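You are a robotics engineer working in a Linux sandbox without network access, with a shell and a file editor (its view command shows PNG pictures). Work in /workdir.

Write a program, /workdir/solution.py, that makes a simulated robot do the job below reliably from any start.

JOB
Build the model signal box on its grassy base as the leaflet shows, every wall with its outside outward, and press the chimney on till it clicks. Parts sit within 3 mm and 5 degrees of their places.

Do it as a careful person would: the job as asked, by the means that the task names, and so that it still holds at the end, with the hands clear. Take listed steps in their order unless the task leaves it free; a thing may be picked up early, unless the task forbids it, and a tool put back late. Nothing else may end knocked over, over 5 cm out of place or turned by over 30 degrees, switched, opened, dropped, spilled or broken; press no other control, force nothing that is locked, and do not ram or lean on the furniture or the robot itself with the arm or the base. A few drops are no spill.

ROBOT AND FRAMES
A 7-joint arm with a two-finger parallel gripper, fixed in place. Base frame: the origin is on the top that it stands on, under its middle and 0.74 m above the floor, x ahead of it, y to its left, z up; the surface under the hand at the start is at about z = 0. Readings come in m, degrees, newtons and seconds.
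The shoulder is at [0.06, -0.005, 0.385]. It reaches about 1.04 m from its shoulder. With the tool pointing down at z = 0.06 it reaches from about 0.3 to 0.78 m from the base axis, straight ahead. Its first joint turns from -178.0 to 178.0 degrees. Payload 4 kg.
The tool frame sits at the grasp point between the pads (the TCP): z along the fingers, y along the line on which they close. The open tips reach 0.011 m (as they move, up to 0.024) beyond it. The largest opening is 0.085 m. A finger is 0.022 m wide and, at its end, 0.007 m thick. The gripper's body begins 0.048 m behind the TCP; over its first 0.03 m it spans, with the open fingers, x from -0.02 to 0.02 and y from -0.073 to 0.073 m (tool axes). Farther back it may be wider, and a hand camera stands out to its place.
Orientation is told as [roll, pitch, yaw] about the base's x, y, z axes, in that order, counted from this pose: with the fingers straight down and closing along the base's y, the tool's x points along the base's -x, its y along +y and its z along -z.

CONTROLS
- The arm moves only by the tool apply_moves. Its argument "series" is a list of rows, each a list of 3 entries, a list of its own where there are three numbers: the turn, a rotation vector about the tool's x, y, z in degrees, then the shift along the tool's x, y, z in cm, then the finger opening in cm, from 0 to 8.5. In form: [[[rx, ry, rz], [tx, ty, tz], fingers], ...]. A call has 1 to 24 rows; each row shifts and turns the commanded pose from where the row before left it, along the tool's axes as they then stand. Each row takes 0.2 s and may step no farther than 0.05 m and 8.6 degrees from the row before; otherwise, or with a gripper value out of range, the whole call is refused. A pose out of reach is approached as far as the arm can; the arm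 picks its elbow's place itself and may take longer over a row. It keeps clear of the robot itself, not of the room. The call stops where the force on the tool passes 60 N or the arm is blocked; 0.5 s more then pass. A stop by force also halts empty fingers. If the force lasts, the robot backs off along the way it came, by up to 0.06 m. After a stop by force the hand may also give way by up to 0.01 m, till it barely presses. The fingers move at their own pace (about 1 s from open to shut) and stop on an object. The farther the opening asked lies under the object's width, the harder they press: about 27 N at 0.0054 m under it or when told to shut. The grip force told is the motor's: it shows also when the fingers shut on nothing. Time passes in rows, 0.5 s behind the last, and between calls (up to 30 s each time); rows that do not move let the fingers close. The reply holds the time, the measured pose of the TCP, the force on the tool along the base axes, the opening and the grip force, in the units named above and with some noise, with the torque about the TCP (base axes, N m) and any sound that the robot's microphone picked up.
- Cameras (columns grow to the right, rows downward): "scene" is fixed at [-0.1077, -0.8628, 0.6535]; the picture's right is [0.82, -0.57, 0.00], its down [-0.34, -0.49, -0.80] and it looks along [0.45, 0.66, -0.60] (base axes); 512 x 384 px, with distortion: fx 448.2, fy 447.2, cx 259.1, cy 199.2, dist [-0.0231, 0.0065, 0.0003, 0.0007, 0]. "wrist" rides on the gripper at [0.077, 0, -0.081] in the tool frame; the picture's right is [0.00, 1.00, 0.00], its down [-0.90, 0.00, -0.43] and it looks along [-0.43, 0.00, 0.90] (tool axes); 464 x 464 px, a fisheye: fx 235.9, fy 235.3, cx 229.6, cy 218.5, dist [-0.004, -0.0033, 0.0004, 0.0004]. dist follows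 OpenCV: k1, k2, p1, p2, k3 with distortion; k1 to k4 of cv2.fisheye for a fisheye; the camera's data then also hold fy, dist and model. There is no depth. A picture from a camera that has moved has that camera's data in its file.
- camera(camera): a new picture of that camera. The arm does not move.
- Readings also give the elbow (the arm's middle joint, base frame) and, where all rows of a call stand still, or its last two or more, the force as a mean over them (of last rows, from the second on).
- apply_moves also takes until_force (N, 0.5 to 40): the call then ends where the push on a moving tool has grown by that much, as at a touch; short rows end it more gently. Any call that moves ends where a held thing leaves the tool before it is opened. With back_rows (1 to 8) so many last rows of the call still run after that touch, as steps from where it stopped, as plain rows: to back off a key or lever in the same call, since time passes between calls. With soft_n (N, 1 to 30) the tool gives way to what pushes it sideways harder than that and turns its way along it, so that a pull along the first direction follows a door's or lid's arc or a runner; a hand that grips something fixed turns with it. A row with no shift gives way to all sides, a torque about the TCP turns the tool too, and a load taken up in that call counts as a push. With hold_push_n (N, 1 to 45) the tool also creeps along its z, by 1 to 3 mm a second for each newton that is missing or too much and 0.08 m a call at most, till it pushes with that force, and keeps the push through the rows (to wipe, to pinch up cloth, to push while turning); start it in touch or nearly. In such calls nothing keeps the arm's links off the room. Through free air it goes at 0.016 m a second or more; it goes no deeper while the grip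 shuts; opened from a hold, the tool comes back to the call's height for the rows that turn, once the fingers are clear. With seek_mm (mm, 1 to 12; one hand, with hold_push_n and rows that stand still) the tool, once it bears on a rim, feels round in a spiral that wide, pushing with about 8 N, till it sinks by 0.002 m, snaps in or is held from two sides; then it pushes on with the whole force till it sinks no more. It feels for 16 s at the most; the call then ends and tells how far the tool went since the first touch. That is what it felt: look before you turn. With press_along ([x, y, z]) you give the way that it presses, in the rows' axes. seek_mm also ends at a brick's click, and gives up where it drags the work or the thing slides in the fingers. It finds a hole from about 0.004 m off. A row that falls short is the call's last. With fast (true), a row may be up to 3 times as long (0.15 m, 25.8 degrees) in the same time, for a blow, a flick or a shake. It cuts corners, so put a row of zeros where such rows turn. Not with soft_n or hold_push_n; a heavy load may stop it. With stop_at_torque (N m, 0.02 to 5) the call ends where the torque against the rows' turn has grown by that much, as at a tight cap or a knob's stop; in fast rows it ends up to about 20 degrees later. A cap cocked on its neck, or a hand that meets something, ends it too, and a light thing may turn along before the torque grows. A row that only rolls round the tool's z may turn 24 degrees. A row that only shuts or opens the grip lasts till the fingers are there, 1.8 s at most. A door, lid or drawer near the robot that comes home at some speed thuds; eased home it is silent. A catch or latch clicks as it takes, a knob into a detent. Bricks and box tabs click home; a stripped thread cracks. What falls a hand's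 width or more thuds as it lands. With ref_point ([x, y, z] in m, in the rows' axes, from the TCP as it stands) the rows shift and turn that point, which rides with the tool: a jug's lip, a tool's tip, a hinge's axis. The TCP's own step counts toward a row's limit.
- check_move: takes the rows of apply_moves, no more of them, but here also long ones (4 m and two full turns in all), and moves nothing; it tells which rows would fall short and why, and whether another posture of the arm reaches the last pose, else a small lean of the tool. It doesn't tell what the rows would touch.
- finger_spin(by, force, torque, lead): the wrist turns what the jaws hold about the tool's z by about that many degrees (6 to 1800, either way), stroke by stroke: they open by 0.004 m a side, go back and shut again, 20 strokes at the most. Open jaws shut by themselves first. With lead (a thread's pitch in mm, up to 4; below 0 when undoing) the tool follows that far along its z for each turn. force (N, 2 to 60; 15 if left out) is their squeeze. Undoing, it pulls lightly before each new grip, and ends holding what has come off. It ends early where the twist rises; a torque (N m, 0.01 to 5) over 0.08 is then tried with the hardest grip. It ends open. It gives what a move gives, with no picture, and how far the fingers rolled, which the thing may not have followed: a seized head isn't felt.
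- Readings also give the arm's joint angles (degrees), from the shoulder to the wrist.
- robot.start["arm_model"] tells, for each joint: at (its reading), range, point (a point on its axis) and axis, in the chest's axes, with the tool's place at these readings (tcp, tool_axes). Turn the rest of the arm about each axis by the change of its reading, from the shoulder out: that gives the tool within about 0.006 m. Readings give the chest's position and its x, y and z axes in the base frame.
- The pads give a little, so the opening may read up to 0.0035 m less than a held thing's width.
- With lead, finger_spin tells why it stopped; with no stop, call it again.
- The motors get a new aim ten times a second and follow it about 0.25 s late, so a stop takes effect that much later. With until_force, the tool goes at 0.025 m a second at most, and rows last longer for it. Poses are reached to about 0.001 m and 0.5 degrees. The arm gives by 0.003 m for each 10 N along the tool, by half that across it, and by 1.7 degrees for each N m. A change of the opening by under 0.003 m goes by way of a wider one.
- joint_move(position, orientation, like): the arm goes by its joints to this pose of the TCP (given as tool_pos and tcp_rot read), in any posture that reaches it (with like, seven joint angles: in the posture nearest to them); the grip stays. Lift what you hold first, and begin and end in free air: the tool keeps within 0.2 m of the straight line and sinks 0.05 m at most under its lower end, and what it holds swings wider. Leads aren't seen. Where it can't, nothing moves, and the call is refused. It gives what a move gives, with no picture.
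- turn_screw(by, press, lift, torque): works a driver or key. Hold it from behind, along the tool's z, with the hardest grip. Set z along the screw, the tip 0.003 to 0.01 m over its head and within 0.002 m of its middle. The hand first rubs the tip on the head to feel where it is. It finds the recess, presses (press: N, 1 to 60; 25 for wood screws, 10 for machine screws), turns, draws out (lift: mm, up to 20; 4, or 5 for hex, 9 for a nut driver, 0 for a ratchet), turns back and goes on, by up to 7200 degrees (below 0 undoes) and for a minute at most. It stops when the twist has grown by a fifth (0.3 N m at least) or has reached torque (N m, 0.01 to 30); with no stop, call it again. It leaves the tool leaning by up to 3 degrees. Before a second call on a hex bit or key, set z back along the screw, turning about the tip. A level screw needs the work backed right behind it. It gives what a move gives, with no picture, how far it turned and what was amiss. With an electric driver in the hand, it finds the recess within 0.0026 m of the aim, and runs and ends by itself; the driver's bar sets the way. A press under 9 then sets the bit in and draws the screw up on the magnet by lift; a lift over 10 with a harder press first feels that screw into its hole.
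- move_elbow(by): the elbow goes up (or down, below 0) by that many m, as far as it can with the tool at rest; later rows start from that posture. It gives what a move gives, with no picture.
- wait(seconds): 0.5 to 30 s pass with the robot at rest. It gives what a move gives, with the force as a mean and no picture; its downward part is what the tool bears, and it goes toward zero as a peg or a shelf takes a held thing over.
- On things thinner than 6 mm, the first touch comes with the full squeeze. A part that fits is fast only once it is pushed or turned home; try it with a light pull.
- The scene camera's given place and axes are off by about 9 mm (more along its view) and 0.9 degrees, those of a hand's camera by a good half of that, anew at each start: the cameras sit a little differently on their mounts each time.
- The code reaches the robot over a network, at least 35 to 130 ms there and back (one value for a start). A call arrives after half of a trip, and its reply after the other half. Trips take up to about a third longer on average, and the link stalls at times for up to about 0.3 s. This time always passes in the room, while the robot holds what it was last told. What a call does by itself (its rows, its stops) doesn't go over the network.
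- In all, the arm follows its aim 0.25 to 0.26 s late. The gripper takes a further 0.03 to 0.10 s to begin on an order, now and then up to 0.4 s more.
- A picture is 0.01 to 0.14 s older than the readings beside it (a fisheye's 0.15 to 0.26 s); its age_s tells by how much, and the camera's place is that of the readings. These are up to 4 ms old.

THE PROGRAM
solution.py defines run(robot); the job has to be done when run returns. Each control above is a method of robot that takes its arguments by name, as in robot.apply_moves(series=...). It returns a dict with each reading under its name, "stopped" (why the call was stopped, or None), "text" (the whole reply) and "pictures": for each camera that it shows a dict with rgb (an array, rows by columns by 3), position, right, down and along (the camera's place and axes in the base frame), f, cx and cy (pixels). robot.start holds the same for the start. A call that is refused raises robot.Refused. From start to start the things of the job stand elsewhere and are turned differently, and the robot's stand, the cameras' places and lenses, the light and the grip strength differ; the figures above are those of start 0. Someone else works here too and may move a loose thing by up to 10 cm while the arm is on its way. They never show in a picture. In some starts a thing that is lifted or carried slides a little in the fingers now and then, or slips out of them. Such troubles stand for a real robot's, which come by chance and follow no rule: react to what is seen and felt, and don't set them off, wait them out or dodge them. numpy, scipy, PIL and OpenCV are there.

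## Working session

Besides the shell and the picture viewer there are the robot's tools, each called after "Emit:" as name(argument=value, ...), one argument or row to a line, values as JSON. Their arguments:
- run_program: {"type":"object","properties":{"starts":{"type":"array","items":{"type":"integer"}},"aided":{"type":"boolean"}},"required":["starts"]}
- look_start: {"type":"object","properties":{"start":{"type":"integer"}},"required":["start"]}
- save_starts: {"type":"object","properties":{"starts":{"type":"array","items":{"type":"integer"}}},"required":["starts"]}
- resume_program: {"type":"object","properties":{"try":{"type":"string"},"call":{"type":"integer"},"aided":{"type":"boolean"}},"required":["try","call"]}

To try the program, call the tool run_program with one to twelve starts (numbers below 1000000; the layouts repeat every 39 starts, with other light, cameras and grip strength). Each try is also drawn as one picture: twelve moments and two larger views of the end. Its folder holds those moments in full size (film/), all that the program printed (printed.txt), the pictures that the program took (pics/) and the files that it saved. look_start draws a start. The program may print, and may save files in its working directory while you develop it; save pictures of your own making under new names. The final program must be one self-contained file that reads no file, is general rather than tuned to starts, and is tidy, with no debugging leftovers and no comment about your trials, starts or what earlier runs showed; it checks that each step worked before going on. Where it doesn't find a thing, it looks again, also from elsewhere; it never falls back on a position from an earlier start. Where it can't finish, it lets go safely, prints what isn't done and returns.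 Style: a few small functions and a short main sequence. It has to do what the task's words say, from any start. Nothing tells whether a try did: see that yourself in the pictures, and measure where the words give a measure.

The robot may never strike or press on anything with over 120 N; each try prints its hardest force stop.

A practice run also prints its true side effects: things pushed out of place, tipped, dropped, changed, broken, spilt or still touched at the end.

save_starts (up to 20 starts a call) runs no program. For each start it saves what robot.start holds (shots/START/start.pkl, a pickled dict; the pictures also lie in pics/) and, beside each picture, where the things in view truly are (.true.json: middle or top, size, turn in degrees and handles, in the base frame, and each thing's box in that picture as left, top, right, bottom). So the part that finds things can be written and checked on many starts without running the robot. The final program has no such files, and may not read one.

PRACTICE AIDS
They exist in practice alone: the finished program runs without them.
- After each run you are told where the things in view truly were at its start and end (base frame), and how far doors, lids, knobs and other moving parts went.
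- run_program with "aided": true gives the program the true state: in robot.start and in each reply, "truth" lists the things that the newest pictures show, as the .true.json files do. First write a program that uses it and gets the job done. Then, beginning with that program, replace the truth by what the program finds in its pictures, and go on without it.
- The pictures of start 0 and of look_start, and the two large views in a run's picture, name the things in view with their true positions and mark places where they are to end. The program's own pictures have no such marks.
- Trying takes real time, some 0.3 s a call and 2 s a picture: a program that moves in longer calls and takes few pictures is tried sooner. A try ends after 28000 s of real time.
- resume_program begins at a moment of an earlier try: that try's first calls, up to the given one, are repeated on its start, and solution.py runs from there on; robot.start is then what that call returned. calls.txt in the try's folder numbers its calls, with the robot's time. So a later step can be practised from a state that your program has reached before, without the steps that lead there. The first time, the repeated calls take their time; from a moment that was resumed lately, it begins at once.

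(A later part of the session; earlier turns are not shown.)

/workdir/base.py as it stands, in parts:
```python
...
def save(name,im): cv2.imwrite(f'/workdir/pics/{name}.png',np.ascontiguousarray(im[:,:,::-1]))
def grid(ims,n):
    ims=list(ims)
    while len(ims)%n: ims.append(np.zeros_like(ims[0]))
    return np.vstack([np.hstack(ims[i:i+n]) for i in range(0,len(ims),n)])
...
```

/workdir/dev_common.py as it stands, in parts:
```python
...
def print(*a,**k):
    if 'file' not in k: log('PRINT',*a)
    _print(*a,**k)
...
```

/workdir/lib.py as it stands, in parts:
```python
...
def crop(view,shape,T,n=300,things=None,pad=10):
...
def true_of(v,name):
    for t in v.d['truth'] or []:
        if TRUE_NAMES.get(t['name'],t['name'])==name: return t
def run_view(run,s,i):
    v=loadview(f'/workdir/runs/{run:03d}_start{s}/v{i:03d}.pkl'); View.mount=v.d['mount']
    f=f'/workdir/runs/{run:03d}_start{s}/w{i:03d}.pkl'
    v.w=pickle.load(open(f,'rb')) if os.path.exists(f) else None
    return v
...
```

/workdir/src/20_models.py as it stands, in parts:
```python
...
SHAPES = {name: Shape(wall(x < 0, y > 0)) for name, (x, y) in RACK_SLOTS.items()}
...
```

Emit:
run_program(
  starts=[6,7,14,18,19,25,26,27,29,31,33,37],
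  aided=true,
)

```text
start 6: the program ran to its end; ended at 1280 s after 804 calls; force stops 0; side effects: none; picture: runs/016_start6/film.png
truly, at the start (base frame, m): grassy kit base middle [0.328, -0.126, 0.04], turned 82.0 degrees; windowed long brick wall middle [0.306, 0.235, 0.034], turned -88.0 degrees; plain long brick wall middle [0.358, 0.237, 0.034], turned -88.0 degrees; plain short brick wall middle [0.311, 0.099, 0.034], turned -88.0 degrees; brick door wall middle [0.363, 0.101, 0.034], turned -88.0 degrees; long glazed wall middle [0.203, 0.232, 0.031], turned -88.0 degrees; long boarded wall middle [0.254, 0.233, 0.031], turned -88.0 degrees; boarded door wall middle [0.207, 0.096, 0.031], turned -88.0 degrees; short glazed wall middle [0.259, 0.097, 0.031], turned -88.0 degrees; locking frame middle [0.131, -0.381, 0.017], turned 134.0 degrees; cabin floor middle [0.252, -0.37, 0.041], turned -90.0 degrees; lever frame middle [0.398, -0.564, 0.017], turned -115.0 degrees; round stove middle [0.464, -0.519, 0.018], turned -115.0 degrees; slate roof middle [0.393, -0.375, 0.03], turned -90.0 degrees; brick staircase middle [0.254, -0.519, 0.037], turned -47.0 degrees; brick chimney middle [0.255, -0.637, 0.018], turned 154.0 degrees
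truly, at the end (base frame, m): grassy kit base middle [0.328, -0.126, 0.04], turned 82.0 degrees; plain long brick wall middle [0.292, -0.084, 0.046], turned -98.0 degrees; plain short brick wall middle [0.324, -0.154, 0.046], turned -7.0 degrees; brick door wall middle [0.341, -0.025, 0.046], turned 173.0 degrees; long glazed wall middle [0.202, 0.232, 0.031], turned -88.0 degrees; long boarded wall middle [0.254, 0.233, 0.031], turned -88.0 degrees; boarded door wall middle [0.207, 0.096, 0.031], turned -88.0 degrees; short glazed wall middle [0.259, 0.097, 0.031], turned -88.0 degrees; cabin floor middle [0.341, -0.088, 0.105], turned 76.0 degrees; lever frame middle [0.398, -0.564, 0.017], turned -115.0 degrees; round stove middle [0.237, -0.09, 0.008], turned 119.0 degrees; slate roof middle [0.393, -0.375, 0.03], turned -90.0 degrees; brick staircase middle [0.306, -0.2, 0.049], turned 83.0 degrees; fittings board middle [0.3, -0.415, 0.007], turned -90.0 degrees; slotted wall board middle [0.282, 0.178, 0.008], turned -88.0 degrees; signal box leaflet middle [0.57, -0.12, 0.133], turned -90.0 degrees
plain long wall: it does not go in
stove: it has slipped
stove: the floor is not to be seen clearly
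stove: the floor is not to be seen clearly
stove: it has slipped
stove: there is no way to take it
stove: there is no way to take it
stove: there is no way to take it
stove: there is no way to take it
stove: there is no way to take it
stove: there is no way to take it
stove: there is no way to take it
stove: there is no way to take it
Stopped: the stove is not in its place. Not done: stove, lever frame, boarded door wall, long boarded wall, short glazed wall, long glazed wall, roof, chimney

start 7: the program ran to its end; ended at 912 s after 566 calls; force stops 0; side effects: none; picture: runs/016_start7/film.png
truly, at the start (base frame, m): grassy kit base middle [0.311, -0.122, 0.04], turned -92.0 degrees; windowed long brick wall middle [0.311, 0.236, 0.034], turned -90.0 degrees; plain long brick wall middle [0.363, 0.236, 0.034], turned -90.0 degrees; plain short brick wall middle [0.311, 0.1, 0.034], turned -90.0 degrees; brick door wall middle [0.363, 0.1, 0.034], turned -90.0 degrees; long glazed wall middle [0.207, 0.236, 0.031], turned -90.0 degrees; long boarded wall middle [0.259, 0.236, 0.031], turned -90.0 degrees; boarded door wall middle [0.207, 0.1, 0.031], turned -90.0 degrees; short glazed wall middle [0.259, 0.1, 0.031], turned -90.0 degrees; locking frame middle [0.2, -0.525, 0.019], turned 38.0 degrees; cabin floor middle [0.252, -0.37, 0.041], turned -90.0 degrees; lever frame middle [0.342, -0.636, 0.014], turned -17.0 degrees; round stove middle [0.125, -0.337, 0.008], turned 91.0 degrees; slate roof middle [0.448, -0.416, 0.03], turned -174.0 degrees; brick staircase middle [0.073, -0.4, 0.031], turned 65.0 degrees; brick chimney middle [0.45, -0.526, 0.024], turned -55.0 degrees
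truly, at the end (base frame, m): grassy kit base middle [0.311, -0.122, 0.04], turned -92.0 degrees; windowed long brick wall middle [0.268, -0.156, 0.046], turned -92.0 degrees; plain long brick wall middle [0.351, -0.159, 0.046], turned 88.0 degrees; brick door wall middle [0.307, -0.223, 0.046], turned -2.0 degrees; long glazed wall middle [0.269, -0.156, 0.105], turned -92.0 degrees; short glazed wall middle [0.308, -0.222, 0.105], turned -2.0 degrees; cabin floor middle [0.311, -0.157, 0.102], turned -92.0 degrees; slate roof middle [0.312, -0.158, 0.148], turned -92.0 degrees; brick staircase middle [0.326, -0.045, 0.049], turned -92.0 degrees; brick chimney middle [0.343, -0.201, 0.167], turned -2.0 degrees; signal box leaflet middle [0.57, -0.12, 0.133], turned -90.0 degrees; fittings board middle [0.3, -0.415, 0.007], turned -90.0 degrees
brick door wall: it has slipped

start 14: the program ran to its end; ended at 1087 s after 726 calls; force stops 0; side effects: none; picture: runs/016_start14/film.png
truly, at the start (base frame, m): grassy kit base middle [0.278, -0.17, 0.04], turned 92.0 degrees; windowed long brick wall middle [0.311, 0.186, 0.034], turned -90.0 degrees; plain long brick wall middle [0.363, 0.186, 0.034], turned -90.0 degrees; plain short brick wall middle [0.311, 0.05, 0.034], turned -90.0 degrees; brick door wall middle [0.363, 0.05, 0.034], turned -90.0 degrees; long glazed wall middle [0.207, 0.186, 0.031], turned -90.0 degrees; long boarded wall middle [0.259, 0.186, 0.031], turned -90.0 degrees; boarded door wall middle [0.207, 0.05, 0.031], turned -90.0 degrees; short glazed wall middle [0.259, 0.05, 0.031], turned -90.0 degrees; locking frame middle [0.07, -0.499, 0.013], turned 27.0 degrees; cabin floor middle [0.223, -0.465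, 0.041], turned -32.0 degrees; lever frame middle [0.25, -0.66, 0.014], turned -33.0 degrees; round stove middle [0.486, -0.639, 0.018], turned -89.0 degrees; slate roof middle [0.432, -0.521, 0.03], turned -80.0 degrees; brick staircase middle [0.139, -0.356, 0.037], turned -1.0 degrees; brick chimney middle [0.091, -0.563, 0.018], turned 10.0 degrees
truly, at the end (base frame, m): grassy kit base middle [0.278, -0.171, 0.04], turned 92.0 degrees; plain long brick wall middle [0.235, -0.137, 0.046], turned -88.0 degrees; plain short brick wall middle [0.279, -0.199, 0.046], turned 2.0 degrees; long boarded wall middle [0.234, -0.136, 0.105], turned -88.0 degrees; boarded door wall middle [0.279, -0.2, 0.105], turned 2.0 degrees; cabin floor middle [0.276, -0.135, 0.102], turned 92.0 degrees; slate roof middle [0.276, -0.135, 0.148], turned 91.0 degrees; brick staircase middle [0.269, -0.248, 0.049], turned 92.0 degrees; brick chimney middle [0.242, -0.094, 0.167], turned 92.0 degrees; signal box leaflet middle [0.536, -0.085, 0.133], turned -91.0 degrees; slotted wall board middle [0.284, 0.13, 0.008], turned -90.0 degrees
windowed wall: it does not go in

start 18: the program ran to its end; ended at 949 s after 556 calls; force stops 0; side effects: none; picture: runs/016_start18/film.png
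truly, at the start (base frame, m): grassy kit base middle [0.365, -0.013, 0.04], turned -94.0 degrees; windowed long brick wall middle [0.311, 0.336, 0.034], turned -90.0 degrees; plain long brick wall middle [0.363, 0.336, 0.034], turned -90.0 degrees; plain short brick wall middle [0.311, 0.2, 0.034], turned -90.0 degrees; brick door wall middle [0.363, 0.2, 0.034], turned -90.0 degrees; long glazed wall middle [0.207, 0.336, 0.031], turned -90.0 degrees; long boarded wall middle [0.259, 0.336, 0.031], turned -90.0 degrees; boarded door wall middle [0.207, 0.2, 0.031], turned -90.0 degrees; short glazed wall middle [0.259, 0.2, 0.031], turned -90.0 degrees; locking frame middle [0.091, -0.465, 0.013], turned 7.0 degrees; cabin floor middle [0.273, -0.301, 0.04], turned -160.0 degrees; lever frame middle [0.056, -0.25, 0.014], turned -44.0 degrees; round stove middle [0.069, -0.332, 0.018], turned -7.0 degrees; slate roof middle [0.474, -0.316, 0.029], turned 176.0 degrees; brick staircase middle [0.102, -0.287, 0.011], turned -61.0 degrees; brick chimney middle [0.324, -0.491, 0.018], turned -127.0 degrees
truly, at the end (base frame, m): grassy kit base middle [0.365, -0.013, 0.04], turned -94.0 degrees; windowed long brick wall middle [0.321, -0.046, 0.046], turned -94.0 degrees; plain long brick wall middle [0.405, -0.053, 0.046], turned 86.0 degrees; brick door wall middle [0.358, -0.114, 0.046], turned -5.0 degrees; long glazed wall middle [0.322, -0.047, 0.105], turned -94.0 degrees; short glazed wall middle [0.358, -0.115, 0.105], turned -5.0 degrees; cabin floor middle [0.363, -0.049, 0.102], turned -94.0 degrees; slate roof middle [0.364, -0.05, 0.148], turned -94.0 degrees; brick staircase middle [0.383, 0.063, 0.049], turned -94.0 degrees; brick chimney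 middle [0.393, -0.094, 0.167], turned -94.0 degrees; signal box leaflet middle [0.57, -0.02, 0.133], turned -90.0 degrees; fittings board middle [0.3, -0.315, 0.007], turned -90.0 degrees
windowed wall: it has slipped

start 19: the program ran to its end; ended at 906 s after 544 calls; force stops 0; side effects: none; picture: runs/016_start19/film.png
truly, at the start (base frame, m): grassy kit base middle [0.323, -0.108, 0.04], turned -94.0 degrees; windowed long brick wall middle [0.311, 0.236, 0.034], turned -90.0 degrees; plain long brick wall middle [0.363, 0.236, 0.034], turned -90.0 degrees; plain short brick wall middle [0.311, 0.1, 0.034], turned -90.0 degrees; brick door wall middle [0.363, 0.1, 0.034], turned -90.0 degrees; long glazed wall middle [0.207, 0.236, 0.031], turned -90.0 degrees; long boarded wall middle [0.259, 0.236, 0.031], turned -90.0 degrees; boarded door wall middle [0.207, 0.1, 0.031], turned -90.0 degrees; short glazed wall middle [0.259, 0.1, 0.031], turned -90.0 degrees; locking frame middle [0.178, -0.216, 0.013], turned -67.0 degrees; cabin floor middle [0.082, -0.347, 0.031], turned 81.0 degrees; lever frame middle [0.392, -0.617, 0.014], turned -6.0 degrees; round stove middle [0.248, -0.479, 0.024], turned 148.0 degrees; slate roof middle [0.389, -0.386, 0.03], turned -90.0 degrees; brick staircase middle [0.194, -0.081, 0.031], turned 79.0 degrees; brick chimney middle [0.417, -0.545, 0.024], turned -88.0 degrees
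truly, at the end (base frame, m): grassy kit base middle [0.323, -0.108, 0.04], turned -94.0 degrees; windowed long brick wall middle [0.279, -0.141, 0.046], turned -94.0 degrees; plain long brick wall middle [0.362, -0.148, 0.046], turned 86.0 degrees; brick door wall middle [0.315, -0.209, 0.046], turned -4.0 degrees; long glazed wall middle [0.279, -0.142, 0.105], turned -94.0 degrees; short glazed wall middle [0.316, -0.21, 0.105], turned -4.0 degrees; cabin floor middle [0.32, -0.144, 0.102], turned -94.0 degrees; slate roof middle [0.32, -0.145, 0.148], turned -94.0 degrees; brick staircase middle [0.34, -0.033, 0.049], turned -94.0 degrees; brick chimney middle [0.349, -0.189, 0.167], turned -4.0 degrees; signal box leaflet middle [0.565, -0.068, 0.133], turned -90.0 degrees; fittings board middle [0.296, -0.425, 0.007], turned -90.0 degrees
windowed wall: it is not where it was
stove: there is no way to take it

start 25: the program ran to its end; ended at 981 s after 580 calls; force stops 0; side effects: none; picture: runs/016_start25/film.png
truly, at the start (base frame, m): grassy kit base middle [0.304, -0.124, 0.04], turned -1.0 degrees; windowed long brick wall middle [0.301, 0.218, 0.034], turned -87.0 degrees; plain long brick wall middle [0.353, 0.221, 0.034], turned -87.0 degrees; plain short brick wall middle [0.308, 0.082, 0.034], turned -87.0 degrees; brick door wall middle [0.36, 0.085, 0.034], turned -87.0 degrees; long glazed wall middle [0.197, 0.212, 0.031], turned -87.0 degrees; long boarded wall middle [0.249, 0.215, 0.031], turned -87.0 degrees; boarded door wall middle [0.205, 0.076, 0.031], turned -87.0 degrees; short glazed wall middle [0.257, 0.079, 0.031], turned -87.0 degrees; locking frame middle [0.309, -0.557, 0.017], turned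 -151.0 degrees; cabin floor middle [0.252, -0.37, 0.041], turned -90.0 degrees; lever frame middle [0.209, -0.519, 0.02], turned -4.0 degrees; round stove middle [0.622, -0.466, 0.018], turned -23.0 degrees; slate roof middle [0.393, -0.375, 0.03], turned -90.0 degrees; brick staircase middle [0.161, -0.581, 0.031], turned -180.0 degrees; brick chimney middle [0.124, -0.504, 0.008], turned 170.0 degrees
truly, at the end (base frame, m): grassy kit base middle [0.304, -0.124, 0.04], turned -1.0 degrees; windowed long brick wall middle [0.339, -0.166, 0.046], turned -1.0 degrees; plain short brick wall middle [0.275, -0.123, 0.046], turned -91.0 degrees; long glazed wall middle [0.339, -0.166, 0.105], turned -1.0 degrees; boarded door wall middle [0.275, -0.122, 0.105], turned -91.0 degrees; cabin floor middle [0.34, -0.124, 0.102], turned -1.0 degrees; lever frame middle [0.331, -0.144, 0.094], turned -2.0 degrees; slate roof middle [0.34, -0.124, 0.148], turned -1.0 degrees; brick staircase middle [0.227, -0.11, 0.049], turned -1.0 degrees; brick chimney middle [0.383, -0.093, 0.167], turned 88.0 degrees; signal box leaflet middle [0.57, -0.12, 0.133], turned -90.0 degrees; slotted wall board middle [0.278, 0.161, 0.008], turned -87.0 degrees
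windowed wall: it is not where it was

start 26: the program ran to its end; ended at 646 s after 392 calls; force stops 0; side effects: none; picture: runs/016_start26/film.png
truly, at the start (base frame, m): grassy kit base middle [0.328, -0.123, 0.04], turned 117.0 degrees; windowed long brick wall middle [0.313, 0.235, 0.034], turned -91.0 degrees; plain long brick wall middle [0.365, 0.233, 0.034], turned -91.0 degrees; plain short brick wall middle [0.31, 0.099, 0.034], turned -91.0 degrees; brick door wall middle [0.362, 0.097, 0.034], turned -91.0 degrees; long glazed wall middle [0.209, 0.237, 0.031], turned -91.0 degrees; long boarded wall middle [0.261, 0.236, 0.031], turned -91.0 degrees; boarded door wall middle [0.206, 0.101, 0.031], turned -91.0 degrees; short glazed wall middle [0.258, 0.1, 0.031], turned -91.0 degrees; locking frame middle [0.246, -0.603, 0.013], turned 90.0 degrees; cabin floor middle [0.286, -0.401, 0.04], turned 89.0 degrees; lever frame middle [0.084, -0.432, 0.014], turned 64.0 degrees; round stove middle [0.147, -0.557, 0.018], turned 116.0 degrees; slate roof middle [0.484, -0.56, 0.028], turned 151.0 degrees; brick staircase middle [0.13, -0.225, 0.031], turned 166.0 degrees; brick chimney middle [0.386, -0.369, 0.024], turned 64.0 degrees
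truly, at the end (base frame, m): grassy kit base middle [0.328, -0.123, 0.04], turned 117.0 degrees; windowed long brick wall middle [0.429, 0.18, 0.006], turned -131.0 degrees; plain long brick wall middle [0.274, -0.11, 0.046], turned -63.0 degrees; plain short brick wall middle [0.341, -0.149, 0.046], turned 27.0 degrees; brick door wall middle [0.281, -0.033, 0.046], turned -153.0 degrees; long glazed wall middle [0.209, 0.237, 0.031], turned -91.0 degrees; long boarded wall middle [0.261, 0.236, 0.031], turned -91.0 degrees; boarded door wall middle [0.207, 0.101, 0.031], turned -91.0 degrees; short glazed wall middle [0.258, 0.1, 0.031], turned -91.0 degrees; locking frame middle [0.311, -0.091, 0.031], turned 117.0 degrees; cabin floor middle [0.286, -0.401, 0.04], turned 89.0 degrees; lever frame middle [0.084, -0.432, 0.014], turned 64.0 degrees; round stove middle [0.147, -0.557, 0.018], turned 116.0 degrees; slate roof middle [0.484, -0.56, 0.028], turned 151.0 degrees; brick staircase middle [0.353, -0.197, 0.049], turned 118.0 degrees; brick chimney middle [0.386, -0.369, 0.024], turned 64.0 degrees
windowed wall: it has slipped
windowed wall: there is no way to take it
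windowed wall: there is no way to take it
windowed wall: there is no way to take it
windowed wall: there is no way to take it
windowed wall: there is no way to take it
windowed wall: there is no way to take it
windowed wall: the arm was stopped on its way
windowed wall: there is no way to take it
windowed wall: there is no way to take it
windowed wall: there is no way to take it
windowed wall: there is no way to take it
Stopped: the windowed wall is not in its place. Not done: windowed wall, floor, stove, lever frame, boarded door wall, long boarded wall, short glazed wall, long glazed wall, roof, chimney

start 27: the program ran to its end; ended at 947 s after 554 calls; force stops 0; side effects: none; picture: runs/016_start27/film.png
truly, at the start (base frame, m): grassy kit base middle [0.322, 0.177, 0.04], turned -80.0 degrees; windowed long brick wall middle [0.311, 0.536, 0.034], turned -90.0 degrees; plain long brick wall middle [0.363, 0.536, 0.034], turned -90.0 degrees; plain short brick wall middle [0.311, 0.4, 0.034], turned -90.0 degrees; brick door wall middle [0.363, 0.4, 0.034], turned -90.0 degrees; long glazed wall middle [0.207, 0.536, 0.031], turned -90.0 degrees; long boarded wall middle [0.259, 0.536, 0.031], turned -90.0 degrees; boarded door wall middle [0.207, 0.4, 0.031], turned -90.0 degrees; short glazed wall middle [0.259, 0.4, 0.031], turned -90.0 degrees; locking frame middle [0.523, -0.279, 0.013], turned 19.0 degrees; cabin floor middle [0.252, -0.07, 0.041], turned -90.0 degrees; lever frame middle [0.081, -0.231, 0.014], turned -83.0 degrees; round stove middle [0.485, -0.075, 0.018], turned -89.0 degrees; slate roof middle [0.393, -0.075, 0.03], turned -90.0 degrees; brick staircase middle [0.174, -0.283, 0.011], turned -7.0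 degrees; brick chimney middle [0.396, -0.277, 0.018], turned -107.0 degrees
truly, at the end (base frame, m): grassy kit base middle [0.322, 0.177, 0.04], turned -80.0 degrees; windowed long brick wall middle [0.286, 0.135, 0.046], turned -80.0 degrees; plain long brick wall middle [0.369, 0.149, 0.046], turned 100.0 degrees; brick door wall middle [0.339, 0.078, 0.046], turned 10.0 degrees; long glazed wall middle [0.287, 0.136, 0.105], turned -80.0 degrees; short glazed wall middle [0.339, 0.079, 0.105], turned 10.0 degrees; cabin floor middle [0.328, 0.142, 0.102], turned -80.0 degrees; slate roof middle [0.329, 0.143, 0.148], turned -81.0 degrees; brick staircase middle [0.32, 0.255, 0.049], turned -80.0 degrees; brick chimney middle [0.367, 0.106, 0.167], turned -81.0 degrees; signal box leaflet middle [0.57, 0.18, 0.133], turned -90.0 degrees; fittings board middle [0.3, -0.115, 0.007], turned -90.0 degrees
staircase: the fingers missed it

start 29: the program ran to its end; ended at 881 s after 530 calls; force stops 0; side effects: none; picture: runs/016_start29/film.png
truly, at the start (base frame, m): grassy kit base middle [0.295, 0.08, 0.04], turned -90.0 degrees; windowed long brick wall middle [0.311, 0.436, 0.034], turned -90.0 degrees; plain long brick wall middle [0.363, 0.436, 0.034], turned -90.0 degrees; plain short brick wall middle [0.311, 0.3, 0.034], turned -90.0 degrees; brick door wall middle [0.363, 0.3, 0.034], turned -90.0 degrees; long glazed wall middle [0.207, 0.436, 0.031], turned -90.0 degrees; long boarded wall middle [0.259, 0.436, 0.031], turned -90.0 degrees; boarded door wall middle [0.207, 0.3, 0.031], turned -90.0 degrees; short glazed wall middle [0.259, 0.3, 0.031], turned -90.0 degrees; locking frame middle [0.08, -0.241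, 0.013], turned 29.0 degrees; cabin floor middle [0.227, -0.282, 0.037], turned -22.0 degrees; lever frame middle [0.369, -0.372, 0.007], turned -169.0 degrees; round stove middle [0.454, -0.314, 0.024], turned -26.0 degrees; slate roof middle [0.393, -0.175, 0.03], turned -90.0 degrees; brick staircase middle [0.425, 0.018, 0.031], turned -176.0 degrees; brick chimney middle [0.511, -0.23, 0.018], turned 144.0 degrees
truly, at the end (base frame, m): grassy kit base middle [0.295, 0.08, 0.04], turned -90.0 degrees; windowed long brick wall middle [0.253, 0.045, 0.046], turned -90.0 degrees; plain long brick wall middle [0.337, 0.044, 0.046], turned 90.0 degrees; brick door wall middle [0.295, -0.021, 0.046], turned 0.0 degrees; long glazed wall middle [0.253, 0.044, 0.105], turned -90.0 degrees; short glazed wall middle [0.294, -0.021, 0.105], turned 0.0 degrees; cabin floor middle [0.295, 0.044, 0.102], turned -90.0 degrees; slate roof middle [0.296, 0.044, 0.148], turned -90.0 degrees; brick staircase middle [0.307, 0.157, 0.049], turned -90.0 degrees; brick chimney middle [0.328, 0.001, 0.167], turned 179.0 degrees; signal box leaflet middle [0.57, 0.08, 0.133], turned -90.0 degrees; fittings board middle [0.3, -0.215, 0.007], turned -90.0 degrees

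start 31: the program ran to its end; ended at 707 s after 439 calls; force stops 0; side effects: none; picture: runs/016_start31/film.png
truly, at the start (base frame, m): grassy kit base middle [0.296, 0.091, 0.04], turned 19.0 degrees; windowed long brick wall middle [0.311, 0.436, 0.034], turned -90.0 degrees; plain long brick wall middle [0.363, 0.436, 0.034], turned -90.0 degrees; plain short brick wall middle [0.311, 0.3, 0.034], turned -90.0 degrees; brick door wall middle [0.363, 0.3, 0.034], turned -90.0 degrees; long boarded wall middle [0.259, 0.436, 0.031], turned -90.0 degrees; boarded door wall middle [0.207, 0.3, 0.031], turned -90.0 degrees; short glazed wall middle [0.259, 0.3, 0.031], turned -90.0 degrees; locking frame middle [0.264, -0.372, 0.009], turned -16.0 degrees; cabin floor middle [0.252, -0.17, 0.041], turned -90.0 degrees; lever frame middle [0.469, -0.321, 0.018], turned 24.0 degrees; round stove middle [0.497, -0.195, 0.018], turned -29.0 degrees; slate roof middle [0.393, -0.175, 0.03], turned -90.0 degrees; brick staircase middle [0.139, -0.27, 0.037], turned 2.0 degrees; brick chimney middle [0.151, -0.219, 0.024], turned 89.0 degrees; signal box leaflet middle [0.57, 0.08, 0.133], turned -90.0 degrees
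truly, at the end (base frame, m): grassy kit base middle [0.296, 0.091, 0.04], turned 19.0 degrees; windowed long brick wall middle [0.311, 0.436, 0.034], turned -90.0 degrees; plain long brick wall middle [0.316, 0.142, 0.046], turned -161.0 degrees; plain short brick wall middle [0.269, 0.081, 0.046], turned -71.0 degrees; brick door wall middle [0.418, 0.092, 0.056], turned 36.0 degrees; long glazed wall middle [0.207, 0.436, 0.031], turned -90.0 degrees; boarded door wall middle [0.206, 0.3, 0.031], turned -90.0 degrees; short glazed wall middle [0.258, 0.3, 0.031], turned -90.0 degrees; locking frame middle [0.33, 0.103, 0.031], turned -161.0 degrees; cabin floor middle [0.252, -0.17, 0.041], turned -90.0 degrees; lever frame middle [0.469, -0.321, 0.018], turned 24.0 degrees; round stove middle [0.497, -0.195, 0.018], turned -29.0 degrees; slate roof middle [0.393, -0.175, 0.03], turned -90.0 degrees; brick staircase middle [0.22, 0.076, 0.049], turned 19.0 degrees; brick chimney middle [0.151, -0.219, 0.024], turned 89.0 degrees; signal box leaflet middle [0.57, 0.08, 0.133], turned -90.0 degrees
brick door wall: the arm was stopped on its way
brick door wall: the arm was stopped on its way
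brick door wall: the arm was stopped on its way
brick door wall: the arm was stopped on its way
brick door wall: the arm was stopped on its way
brick door wall: the arm was stopped on its way
brick door wall: the arm was stopped on its way
brick door wall: the arm was stopped on its way
brick door wall: the arm was stopped on its way
brick door wall: the arm was stopped on its way
brick door wall: the arm was stopped on its way
brick door wall: the arm was stopped on its way
Stopped: the brick door wall is not in its place. Not done: brick door wall, windowed wall, floor, stove, lever frame, boarded door wall, long boarded wall, short glazed wall, long glazed wall, roof, chimney

start 33: the program ran to its end; ended at 1248 s after 813 calls; force stops 0; side effects: none; picture: runs/016_start33/film.png
truly, at the start (base frame, m): grassy kit base middle [0.308, 0.076, 0.04], turned -90.0 degrees; windowed long brick wall middle [0.311, 0.436, 0.034], turned -90.0 degrees; plain long brick wall middle [0.363, 0.436, 0.034], turned -90.0 degrees; plain short brick wall middle [0.311, 0.3, 0.034], turned -90.0 degrees; brick door wall middle [0.363, 0.3, 0.034], turned -90.0 degrees; long glazed wall middle [0.207, 0.436, 0.031], turned -90.0 degrees; long boarded wall middle [0.259, 0.436, 0.031], turned -90.0 degrees; boarded door wall middle [0.207, 0.3, 0.031], turned -90.0 degrees; short glazed wall middle [0.259, 0.3, 0.031], turned -90.0 degrees; locking frame middle [0.285, -0.33, 0.019], turned -154.0 degrees; cabin floor middle [0.252, -0.17, 0.041], turned -90.0 degrees; lever frame middle [0.332, -0.438, 0.014], turned 113.0 degrees; round stove middle [0.416, -0.131, 0.024], turned 178.0 degrees; slate roof middle [0.412, -0.219, 0.03],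 turned 1.0 degrees; brick staircase middle [0.067, -0.223, 0.031], turned 5.0 degrees; brick chimney middle [0.12, -0.331, 0.008], turned -27.0 degrees
truly, at the end (base frame, m): grassy kit base middle [0.308, 0.076, 0.04], turned -90.0 degrees; windowed long brick wall middle [0.267, 0.039, 0.046], turned -90.0 degrees; plain long brick wall middle [0.35, 0.041, 0.046], turned 90.0 degrees; brick door wall middle [0.309, -0.025, 0.046], turned 0.0 degrees; long glazed wall middle [0.266, 0.041, 0.105], turned -90.0 degrees; long boarded wall middle [0.35, 0.041, 0.105], turned 90.0 degrees; short glazed wall middle [0.309, -0.024, 0.105], turned 0.0 degrees; cabin floor middle [0.308, 0.041, 0.102], turned -90.0 degrees; slate roof middle [0.309, 0.041, 0.148], turned -90.0 degrees; brick staircase middle [0.319, 0.153, 0.049], turned -90.0 degrees; brick chimney middle [0.341, -0.001, 0.167], turned -180.0 degrees; signal box leaflet middle [0.57, 0.08, 0.133], turned -90.0 degrees; fittings board middle [0.3, -0.215, 0.007], turned -90.0 degrees
plain short wall: the arm was stopped on its way
plain short wall: it does not go in
plain long wall: it does not go in
lever frame: it is not where it was
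lever frame: the arm was stopped on its way

start 37: the program ran to its end; ended at 1046 s after 636 calls; force stops 0; side effects: none; picture: runs/016_start37/film.png
truly, at the start (base frame, m): grassy kit base middle [0.296, -0.112, 0.04], turned -82.0 degrees; windowed long brick wall middle [0.311, 0.236, 0.034], turned -90.0 degrees; plain long brick wall middle [0.363, 0.236, 0.034], turned -90.0 degrees; plain short brick wall middle [0.311, 0.1, 0.034], turned -90.0 degrees; brick door wall middle [0.363, 0.1, 0.034], turned -90.0 degrees; long glazed wall middle [0.207, 0.236, 0.031], turned -90.0 degrees; long boarded wall middle [0.259, 0.236, 0.031], turned -90.0 degrees; boarded door wall middle [0.207, 0.1, 0.031], turned -90.0 degrees; short glazed wall middle [0.259, 0.1, 0.031], turned -90.0 degrees; locking frame middle [0.088, -0.272, 0.013], turned -92.0 degrees; cabin floor middle [0.226, -0.386, 0.041], turned 28.0 degrees; lever frame middle [0.163, -0.578, 0.007], turned -21.0 degrees; round stove middle [0.437, -0.183, 0.018], turned 25.0 degrees; slate roof middle [0.393, -0.375, 0.03], turned -90.0 degrees; brick staircase middle [0.427, -0.505, 0.037], turned 87.0 degrees; brick chimney middle [0.064, -0.45, 0.018], turned -99.0 degrees
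truly, at the end (base frame, m): grassy kit base middle [0.267, -0.105, 0.04], turned -82.0 degrees; windowed long brick wall middle [0.231, -0.146, 0.046], turned -82.0 degrees; plain long brick wall middle [0.314, -0.134, 0.046], turned 98.0 degrees; brick door wall middle [0.282, -0.205, 0.046], turned 8.0 degrees; long glazed wall middle [0.231, -0.146, 0.105], turned -82.0 degrees; short glazed wall middle [0.281, -0.206, 0.105], turned 8.0 degrees; cabin floor middle [0.272, -0.141, 0.102], turned -82.0 degrees; slate roof middle [0.273, -0.141, 0.148], turned -83.0 degrees; brick staircase middle [0.268, -0.027, 0.049], turned -82.0 degrees; brick chimney middle [0.31, -0.178, 0.167], turned 7.0 degrees; signal box leaflet middle [0.57, -0.12, 0.133], turned -90.0 degrees; fittings board middle [0.3, -0.415, 0.007], turned -90.0 degrees
windowed wall: it is not where it was
long glazed wall: it is not where it was
```

```bash
cd /workdir; python slides.py 16 6 7 14 18 19 25 26 27 29 31 33 37 | cut -c1-170; grep -h STOPPED runs/016_start*/log.txt | cut -c1-200 | sort -k3 | uniq -c -f2 | head -30
```

```text
6 v12 staircase: in-hand error (part axes) [ 0.7 -0.2 -6.6] tilt 0 lean 0 t=87.5
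6 v26 plain long wall: in-hand error (part axes) [-3.6  0.6 -0.4] tilt 0 lean 6 t=251.9
6 v54 stove: in-hand error (part axes) [0.2 0.3 2.6] tilt 0 lean 0 t=605.3
6 v59 stove: in-hand error (part axes) [ 0.5 -0.3  3.7] tilt 1 lean 0 t=618.1
6 v104 stove: in-hand error (part axes) [ 0.3  0.  -2. ] tilt 7 lean 0 t=773.8
7 v36 brick door wall: in-hand error (part axes) [-0.4  0.6 -7.2] tilt 0 lean 0 t=327.4
14 v32 windowed wall: in-hand error (part axes) [-3.3  0.4  0.2] tilt 0 lean 0 t=338.0
18 v18 locking frame: in-hand error (part axes) [ 0.  -0.3 -8.8] tilt 2 lean 0 t=198.8
18 v26 plain long wall: in-hand error (part axes) [-0.5 -0.  -7.2] tilt 0 lean 0 t=301.4
18 v30 brick door wall: in-hand error (part axes) [ 0.1  0.6 -5.2] tilt 0 lean 0 t=349.1
18 v45 windowed wall: in-hand error (part axes) [-0.1 -0.4 -1.9] tilt 1 lean 0 t=447.2
19 v79 short glazed wall: in-hand error (part axes) [-1.6  0.  -0.7] tilt 0 lean 12 t=716.8
25 v46-47 MOVED roof by [-40.  29.   0.] yaw 0 (at ['stove']) t=522.8
27 v34 plain long wall: in-hand error (part axes) [-1.6 -0.3 -0.4] tilt 0 lean 0 t=367.3
33 v27 plain short wall: in-hand error (part axes) [ 0.4  0.4 -3. ] tilt 5 lean 0 t=314.8
33 v34 plain long wall: in-hand error (part axes) [-9.6 -0.4 -0. ] tilt 0 lean 0 t=440.9
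33 v46 windowed wall: in-hand error (part axes) [ 1.9  0.6 -0.6] tilt 0 lean 24 t=646.3
33 v71 lever frame: in-hand error (part axes) [-0.8 -0.3 -1.5] tilt 5 lean 18 t=892.7
37 v6-7 MOVED base by [-29.   7.   0.] yaw 0 (at ['staircase']) t=31.4
      1 [669 v167] STOPPED stopped in row 10: the held thing left the tool; the commanded pose is now the measured one
      1 [204 v31] STOPPED stopped in row 12: the held thing left the tool; the commanded pose is now the measured one
      3 [162 v27] STOPPED stopped in row 2: the held thing left the tool; the commanded pose is now the measured one
```

```bash
cd /workdir && awk '/===== 3 /,/===== 4/' runs/016_start6/log.txt | cut -c1-210; awk '/===== 6 /,/v62/' runs/016_start6/log.txt | cut -c1-210
```

```text
[133 v23] ===== 3 plain long wall time 234.10 cpu 81
[135 v24] settle_wall plain long wall -> S(c3.02 e0.74 [357.84 232.64   6.    -0.2    0.19 -88.19])
[135 v24] plan plain long wall 0 -> Move(grasp [   2.55    0.     52.69   -0.   -174.     -0.  ] w5 o17 r17 lean 6/6 goal [290.64 -84.6   18.    -0.    -0.   -97.62])
[137 v25] settle_wall plain long wall -> S(c3.23 e0.76 [357.6  232.72   6.    -0.46   0.44 -88.1 ])
[143 v25] pick plain long wall -> None
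[145 v26] slide base -> ([332.51 -90.23   0.     0.     0.    82.49], 0.74)
[157 v26] lower -> 56.00
[165 v26] lower -> 56.20
[167 v26] lower -> 55.60
[177 v26] lower -> 56.00
[185 v26] lower -> 58.70
[193 v26] lower -> 55.70
[197 v26] lower -> 55.80
[201 v26] lower -> 55.50
[209 v26] lower -> 59.60
[219 v26] lower -> 55.20
[225 v26] lower -> 55.10
[225 v26] put plain long wall True TROUBLE it does not go in
[225 v26] PRINT plain long wall: it does not go in
[227 v26] redirected plain long wall -> Move(grasp [   2.74    0.     52.5    -0.   -173.79   -0.  ] w5 o17 r17 lean 6/6 goal [311.11  99.37   6.     0.     0.   -88.1 ])
[229 v27] slide rack -> ([282.45 165.43   0.     0.     0.   -88.21], 0.40)
[247 v27] lower -> -0.20
[248 v27] press -> None
[250 v27] put plain long wall False -> None
[250 v27] recover plain long wall -> None
[252 v28] settle_wall plain long wall -> S(c2.92 e0.84 [310.41  99.34   6.01  -0.72   0.7  -88.17])
[252 v28] plan plain long wall 0 -> Move(grasp [   2.55    0.     52.69 -179.75   -0.      9.42] w5 o17 r17 lean 6/6 goal [290.87 -84.74  18.    -0.    -0.   -97.51])
[255 v29] settle_wall plain long wall -> S(c3.14 e0.79 [311.63 102.2    6.     0.25  -0.22 -88.11])
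[261 v29] pick plain long wall -> None
[263 v30] slide base -> ([333.29 -89.88   0.     0.     0.    82.42], 0.78)
[274 v30] lower -> 8.00
[275 v30] press -> None
[277 v30] put plain long wall True -> None
[278 v31] fit_edges plain long wall -> ([291.69 -84.34  18.     0.     0.   -97.6 ], 0.81)
[278 v31] seated plain long wall -> True
[278 v31] ===== 4 brick door wall time 417.10 cpu 85
[335 v39] ===== 6 floor time 509.00 cpu 88
[337 v40] settle floor -> S(c3.50 e0.69 [ 252.47 -369.91   13.     -0.      0.    -89.89])
[337 v40] plan floor 0 -> Move(grasp [ -0.    13.    31.08 180.     0.     0.  ] w14 o26 r26 lean 0/0 goal [332.71 -90.08  74.     0.     0.    82.44])
[340 v41] judged -> S(c3.41 e0.70 [ 252.34 -369.79   13.     -0.      0.    -89.94])
[350 v41] pick floor -> None
[353 v42] slide base -> ([332.44 -90.46   0.     0.     0.    82.47], 0.53)
[361 v42] lower -> 0.20
[362 v42] press -> None
[364 v42] put floor True -> None
[365 v43] fit_edges floor -> ([332.61 -90.    74.04  -0.02   0.06  82.41], 0.58)
[365 v43] seated floor -> True
[365 v43] ===== 7 stove time 556.50 cpu 92
[368 v44] settle stove -> S(c2.72 e0.61 [ 464.06 -518.97    0.     -0.     -0.   -110.74])
[368 v44] plan stove 0 -> Move(grasp [  7.     0.    35.85 180.     0.     0.  ] w16 o28 r28 lean 0/0 goal [319.79 -49.96  80.01  -0.05   0.02  -7.59])
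[371 v45] judged -> S(c2.67 e0.58 [ 464.2  -518.68    0.      0.      0.    -36.2 ])
[377 v45] pick stove -> None
[379 v46] slide floor -> ([334.35 -90.14  74.04  -0.02   0.06  81.93], 0.17)
[381 v47] slide floor -> ([334.76 -89.12  74.04  -0.02   0.06  82.21], 0.23)
[381 v47] search base -> None
[393 v53] slide base -> ([332.64 -90.04   0.     0.     0.    82.65], 0.75)
[393 v53] slide leaflet -> ([ 570.88 -119.63    0.      0.      0.    -89.84], 0.72)
[393 v53] slide rack -> ([282.74 166.16   0.     0.     0.   -88.  ], 0.67)
[393 v53] slide roof -> ([ 393.71 -374.33    5.7     0.74   -0.27  -89.91], 0.76)
[393 v53] slide board -> ([ 300.87 -415.18    0.      0.      0.    -89.88], 0.76)
[393 v53] slide lever frame -> ([ 399.25 -562.41    3.71    5.79    5.8  -113.89], 0.79)
[393 v53] slide chimney -> ([ 256.46 -636.77    0.     -0.      0.   -115.74], 0.77)
[393 v53] redirected stove -> Move(grasp [  7.09   0.    34.7  180.     0.    -0.  ] w16 o28 r28 lean 0/0 goal [319.79 -49.96  80.01  -0.05   0.02  -7.59])
[395 v54] slide floor -> ([332.27 -89.5   74.04  -0.02   0.06  82.69], 0.14)
[397 v55] slide floor -> ([334.82 -88.99  74.04  -0.02   0.06  82.08], 0.23)
[409 v61] slide base -> ([332.78 -90.24   0.     0.     0.    82.47], 0.75)
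[409 v61] slide leaflet -> ([ 570.02 -119.94    0.     -0.     -0.    -90.  ], 0.69)
[409 v61] slide rack -> ([282.48 166.22   0.     0.     0.   -87.96], 0.66)
[409 v61] slide roof -> ([ 393.47 -374.83    5.7     0.74   -0.27  -89.88], 0.78)
[409 v61] slide board -> ([ 300.74 -414.63    0.      0.      0.    -89.81], 0.78)
[409 v61] slide lever frame -> ([ 399.28 -561.98    3.71    5.79    5.8  -113.9 ], 0.82)
[409 v61] slide chimney -> ([ 256.94 -636.06    0.     -0.      0.   -116.59], 0.76)
[409 v61] redirected stove -> Move(grasp [  7.09   0.    34.7  180.     0.    -0.  ] w16 o28 r28 lean 0/0 goal [319.79 -49.96  80.01  -0.05   0.02  -7.59])
[411 v62] slide floor -> ([334.12 -89.76  74.04  -0.02   0.06  82.16], 0.16)
```

```bash
cd /workdir && awk '/===== 4 /,/end time/' runs/016_start31/log.txt | cut -c1-210 | head -12; n=$(grep -m1 'PRINT' runs/016_start31/log.txt | sed 's/\[\([0-9]*\).*/\1/'); sed -n "$((n-2)),$((n+5))p" runs/016_start31/replies.txt | cut -c1-600
```

```text
[185 v27] ===== 4 brick door wall time 323.00 cpu 87
[188 v28] settle_wall brick door wall -> S(c3.19 e0.77 [363.19 299.84   6.     0.38  -0.38 -90.12])
[188 v28] plan brick door wall 0 -> Move(grasp [ -0.     0.    52.82   0.   180.     0.  ] w5 o17 r17 lean 0/0 goal [391.49 123.79  18.     0.     0.   109.23])
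[190 v29] settle_wall brick door wall -> S(c3.18 e0.76 [363.28 299.83   6.1    0.31  -0.28 -90.14])
[200 v29] pick brick door wall -> None
[201 v29] put brick door wall True TROUBLE the arm was stopped on its way
[201 v29] PRINT brick door wall: the arm was stopped on its way
[203 v29] redirected brick door wall -> Move(grasp [  -0.18    0.     53.2    -0.   -179.92   -0.  ] w5 o17 r17 lean 0/0 goal [311.09 300.02   6.     0.     0.   -89.96])
[205 v30] slide rack -> ([285.07 367.84   0.    -0.    -0.   -90.12], 0.46)
[222 v30] lower -> -0.10
[223 v30] press -> None
[225 v30] put brick door wall False -> None
199 apply_moves {'series': (1, [0.0, -0.0, 0.0], 0.0)} -> time: 340.5 | tool_pos: [0.3627, 0.3, 0.0593] | tcp_rot: [0.4, 0.1, -90.2] | ft_force: [0.4, 0.2, -0.1] | mean force: [0.09, 0.18, -0.06] | torque: [0.03, -0.01, -0.02] | gripper_width: 0.0045 | gripper_force: 37.9 |     
200 apply_moves {'series': (4, [0.0, 0.33, -40.0], 0.0)} -> time: 341.9 | tool_pos: [0.3615, 0.2992, 0.0984] | tcp_rot: [0.4, 0.0, -90.2] | ft_force: [-0.6, -1.1, -0.5] | torque: [-0.01, -0.06, 0.0] | gripper_width: 0.0045 | gripper_force: 38.5 |     
201 apply_moves {'series': (24, [-14.99, 143.1, -59.79], 0.0)} -> time: 347.6 | tool_pos: [0.3927, 0.1427, 0.1603] | tcp_rot: [-0.1, 0.1, 127.9] | ft_force: [-0.3, 0.6, -0.2] | torque: [-0.02, 0.0, 0.01] | gripper_width: 0.0045 | gripper_force: 38.3 |   out of reach, approached as far as the arm can: row 21 (row 21: joint 6, 7 at its end (1 is at the shoulder); short by 0.003 m and 3.0 degrees) |   
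202 apply_moves {'series': (2, [-0.0, 0.0, 0.0], 0.0)} -> time: 348.6 | tool_pos: [0.3928, 0.1427, 0.1603] | tcp_rot: [-0.1, 0.1, 128.0] | ft_force: [0.0, -1.2, -0.7] | mean force: [0.05, -0.1, -0.33] | torque: [0.02, 0.01, 0.01] | gripper_width: 0.0045 | gripper_force: 38.3 |     
203 apply_moves {'series': (4, [0.07, -0.07, -40.0], 0.0), 'until_force': 10} -> time: 350.8 | tool_pos: [0.3933, 0.1426, 0.2] | tcp_rot: [-0.1, 0.1, 128.0] | ft_force: [-0.1, 0.2, 0.0] | torque: [-0.01, 0.02, 0.0] | gripper_width: 0.0045 | gripper_force: 38.2 |     
204 apply_moves {'series': (20, [-29.87, -147.71, 57.09], 0.0)} -> time: 355.4 | tool_pos: [0.3108, 0.3, 0.1421] | tcp_rot: [-0.4, 0.1, -90.0] | ft_force: [1.0, 0.3, 0.2] | mean force: [-0.15, 0.41, -0.45] | torque: [0.0, 0.03, -0.02] | gripper_width: 0.0045 | gripper_force: 38.2 |     
205 camera {'camera': 'wrist'} -> taken
206 apply_moves {'series': (6, [-0.07, 0.0, 45.9], 0.0), 'until_force': 5} -> time: 358.0 | tool_pos: [0.3114, 0.3, 0.0967] | tcp_rot: [-0.4, 0.0, -90.0] | ft_force: [0.5, 0.1, -0.7] | torque: [0.0, 0.01, 0.02] | gripper_width: 0.0045 | gripper_force: 38.3 |     
```

```bash
cd /workdir && ls runs/016_start31 | grep -v pkl; sed -n 200,202p runs/016_start31/calls.txt | cut -c1-300; grep -h "out of reach" runs/016_start*/replies.txt | sed 's/.*tool_pos/tool_pos/; s/ft_force.*out of reach/ /' | cut -c1-220 | sort | uniq | head -30; grep -c "out of reach" runs/016_start*/replies.txt; python - <<'E'
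from lib import *
ims=[]
for s,i,n in (6,46,'floor'),(6,47,'floor'):
    v=run_view(16,s,i); ims.append(crop(v,SHAPES[n],v.d['world'][n],450)); print(true_of(v,n))
save('a',grid(ims,2))
E
```

```text
calls.txt
film
film.png
log.txt
pics
printed.txt
replies.txt
solution.py
200 341.9 s apply_moves
201 347.6 s apply_moves
202 348.6 s apply_moves
tool_pos: [0.3326, 0.2163, 0.1068] | tcp_rot: [-0.5, -1.1, -66.2] |  , approached as far as the arm can: row 5 (row 5: joint 6, 7 at its end (1 is at the shoulder); short by 0.008 m and 1.0 degrees) |   
tool_pos: [0.3848, 0.1437, 0.1438] | tcp_rot: [0.1, 0.0, 128.1] |  , approached as far as the arm can: row 7 (row 7: joint 6, 7 at its end (1 is at the shoulder); short by 0.005 m and 1.0 degrees) |   
tool_pos: [0.3861, 0.1409, 0.1569] | tcp_rot: [0.1, -0.5, 126.8] |  , approached as far as the arm can: row 22 (row 22: joint 6, 7 at its end (1 is at the shoulder); short by 0.008 m and 7.0 degrees) |   
tool_pos: [0.3861, 0.1434, 0.1598] | tcp_rot: [0.1, 0.1, 127.4] |  , approached as far as the arm can: row 21 (row 21: joint 6, 7 at its end (1 is at the shoulder); short by 0.002 m and 3.0 degrees) |   
tool_pos: [0.3864, 0.1446, 0.16] | tcp_rot: [-0.1, 0.1, 127.7] |  , approached as far as the arm can: row 21 (row 21: joint 6, 7 at its end (1 is at the shoulder); short by 0.003 m and 3.0 degrees) |   
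tool_pos: [0.3869, 0.1436, 0.1582] | tcp_rot: [-0.3, -0.1, 127.5] |  , approached as far as the arm can: row 21 (row 21: joint 6, 7 at its end (1 is at the shoulder); short by 0.002 m and 3.0 degrees) |   
tool_pos: [0.3884, 0.1454, 0.1572] | tcp_rot: [-0.2, -0.2, 128.0] |  , approached as far as the arm can: row 21 (row 21: joint 6, 7 at its end (1 is at the shoulder); short by 0.003 m and 3.0 degrees) |   
tool_pos: [0.3927, 0.1427, 0.1603] | tcp_rot: [-0.1, 0.1, 127.9] |  , approached as far as the arm can: row 21 (row 21: joint 6, 7 at its end (1 is at the shoulder); short by 0.003 m and 3.0 degrees) |   
tool_pos: [0.3947, 0.1254, 0.2083] | tcp_rot: [-0.4, -0.6, 123.1] |  , approached as far as the arm can: row 1 (row 1: joint 6, 7 at its end (1 is at the shoulder); short by 0.02 m and 4.0 degrees) |   
tool_pos: [0.3962, 0.1284, 0.2092] | tcp_rot: [0.0, 0.0, 124.3] |  , approached as far as the arm can: row 1 (row 1: joint 6, 7 at its end (1 is at the shoulder); short by 0.021 m and 4.0 degrees) |   
tool_pos: [0.3972, 0.1253, 0.2094] | tcp_rot: [-0.3, -0.1, 123.6] |  , approached as far as the arm can: row 1 (row 1: joint 6, 7 at its end (1 is at the shoulder); short by 0.019 m and 4.0 degrees) |   
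tool_pos: [0.4188, -0.3522, 0.3386] | tcp_rot: [-0.2, 0.0, 86.4] |  , approached as far as the arm can: row 3 (row 3: joint 6, 7 at its end (1 is at the shoulder); short by 0.011 m and 0.0 degrees) |   
tool_pos: [0.4209, -0.3521, 0.3199] | tcp_rot: [-0.2, 0.0, 86.3] |  , approached as far as the arm can: row 6 (row 6: joint 6, 7 at its end (1 is at the shoulder); short by 0.02 m and 2.0 degrees) |   
tool_pos: [0.4231, -0.3453, 0.3395] | tcp_rot: [-0.4, 0.1, 87.0] |  , approached as far as the arm can: row 3 (row 3: joint 6, 7 at its end (1 is at the shoulder); short by 0.011 m and 0.0 degrees) |   
tool_pos: [0.4252, -0.346, 0.3193] | tcp_rot: [0.0, -0.3, 87.0] |  , approached as far as the arm can: row 6 (row 6: joint 6, 7 at its end (1 is at the shoulder); short by 0.028 m and 3.0 degrees) |   
tool_pos: [0.4269, -0.3424, 0.3357] | tcp_rot: [-0.3, 0.3, 87.5] |  , approached as far as the arm can: row 2 (row 2: joint 6, 7 at its end (1 is at the shoulder); short by 0.008 m and 0.0 degrees) |   
tool_pos: [0.4286, -0.3428, 0.3244] | tcp_rot: [-0.3, 0.3, 87.4] |  , approached as far as the arm can: row 6 (row 6: joint 6, 7 at its end (1 is at the shoulder); short by 0.032 m and 3.0 degrees) |   
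tool_pos: [0.4968, -0.0691, 0.3395] | tcp_rot: [0.4, 0.5, -129.5] |  , approached as far as the arm can: row 3 (row 3: joint 6, 7 at its end (1 is at the shoulder); short by 0.011 m and 0.0 degrees) |   
tool_pos: [0.499, -0.071, 0.3193] | tcp_rot: [-0.2, 0.3, -129.6] |  , approached as far as the arm can: row 3 (row 3: joint 6, 7 at its end (1 is at the shoulder); short by 0.027 m and 2.0 degrees) |   
runs/016_start14/replies.txt:0
runs/016_start18/replies.txt:0
runs/016_start19/replies.txt:0
runs/016_start25/replies.txt:0
runs/016_start26/replies.txt:0
runs/016_start27/replies.txt:0
runs/016_start29/replies.txt:0
runs/016_start31/replies.txt:16
runs/016_start33/replies.txt:3
runs/016_start37/replies.txt:0
runs/016_start6/replies.txt:0
runs/016_start7/replies.txt:0
{'name': 'cabin floor', 'centre': [0.341, -0.088, 0.105], 'size': [0.146, 0.1, 0.056], 'yaw': 76.0, 'tilt': 2, 'foot_top_z': [0.074, 0.135]}
{'name': 'cabin floor', 'centre': [0.341, -0.088, 0.105], 'size': [0.146, 0.1, 0.056], 'yaw': 76.0, 'tilt': 2, 'foot_top_z': [0.074, 0.135]}
```

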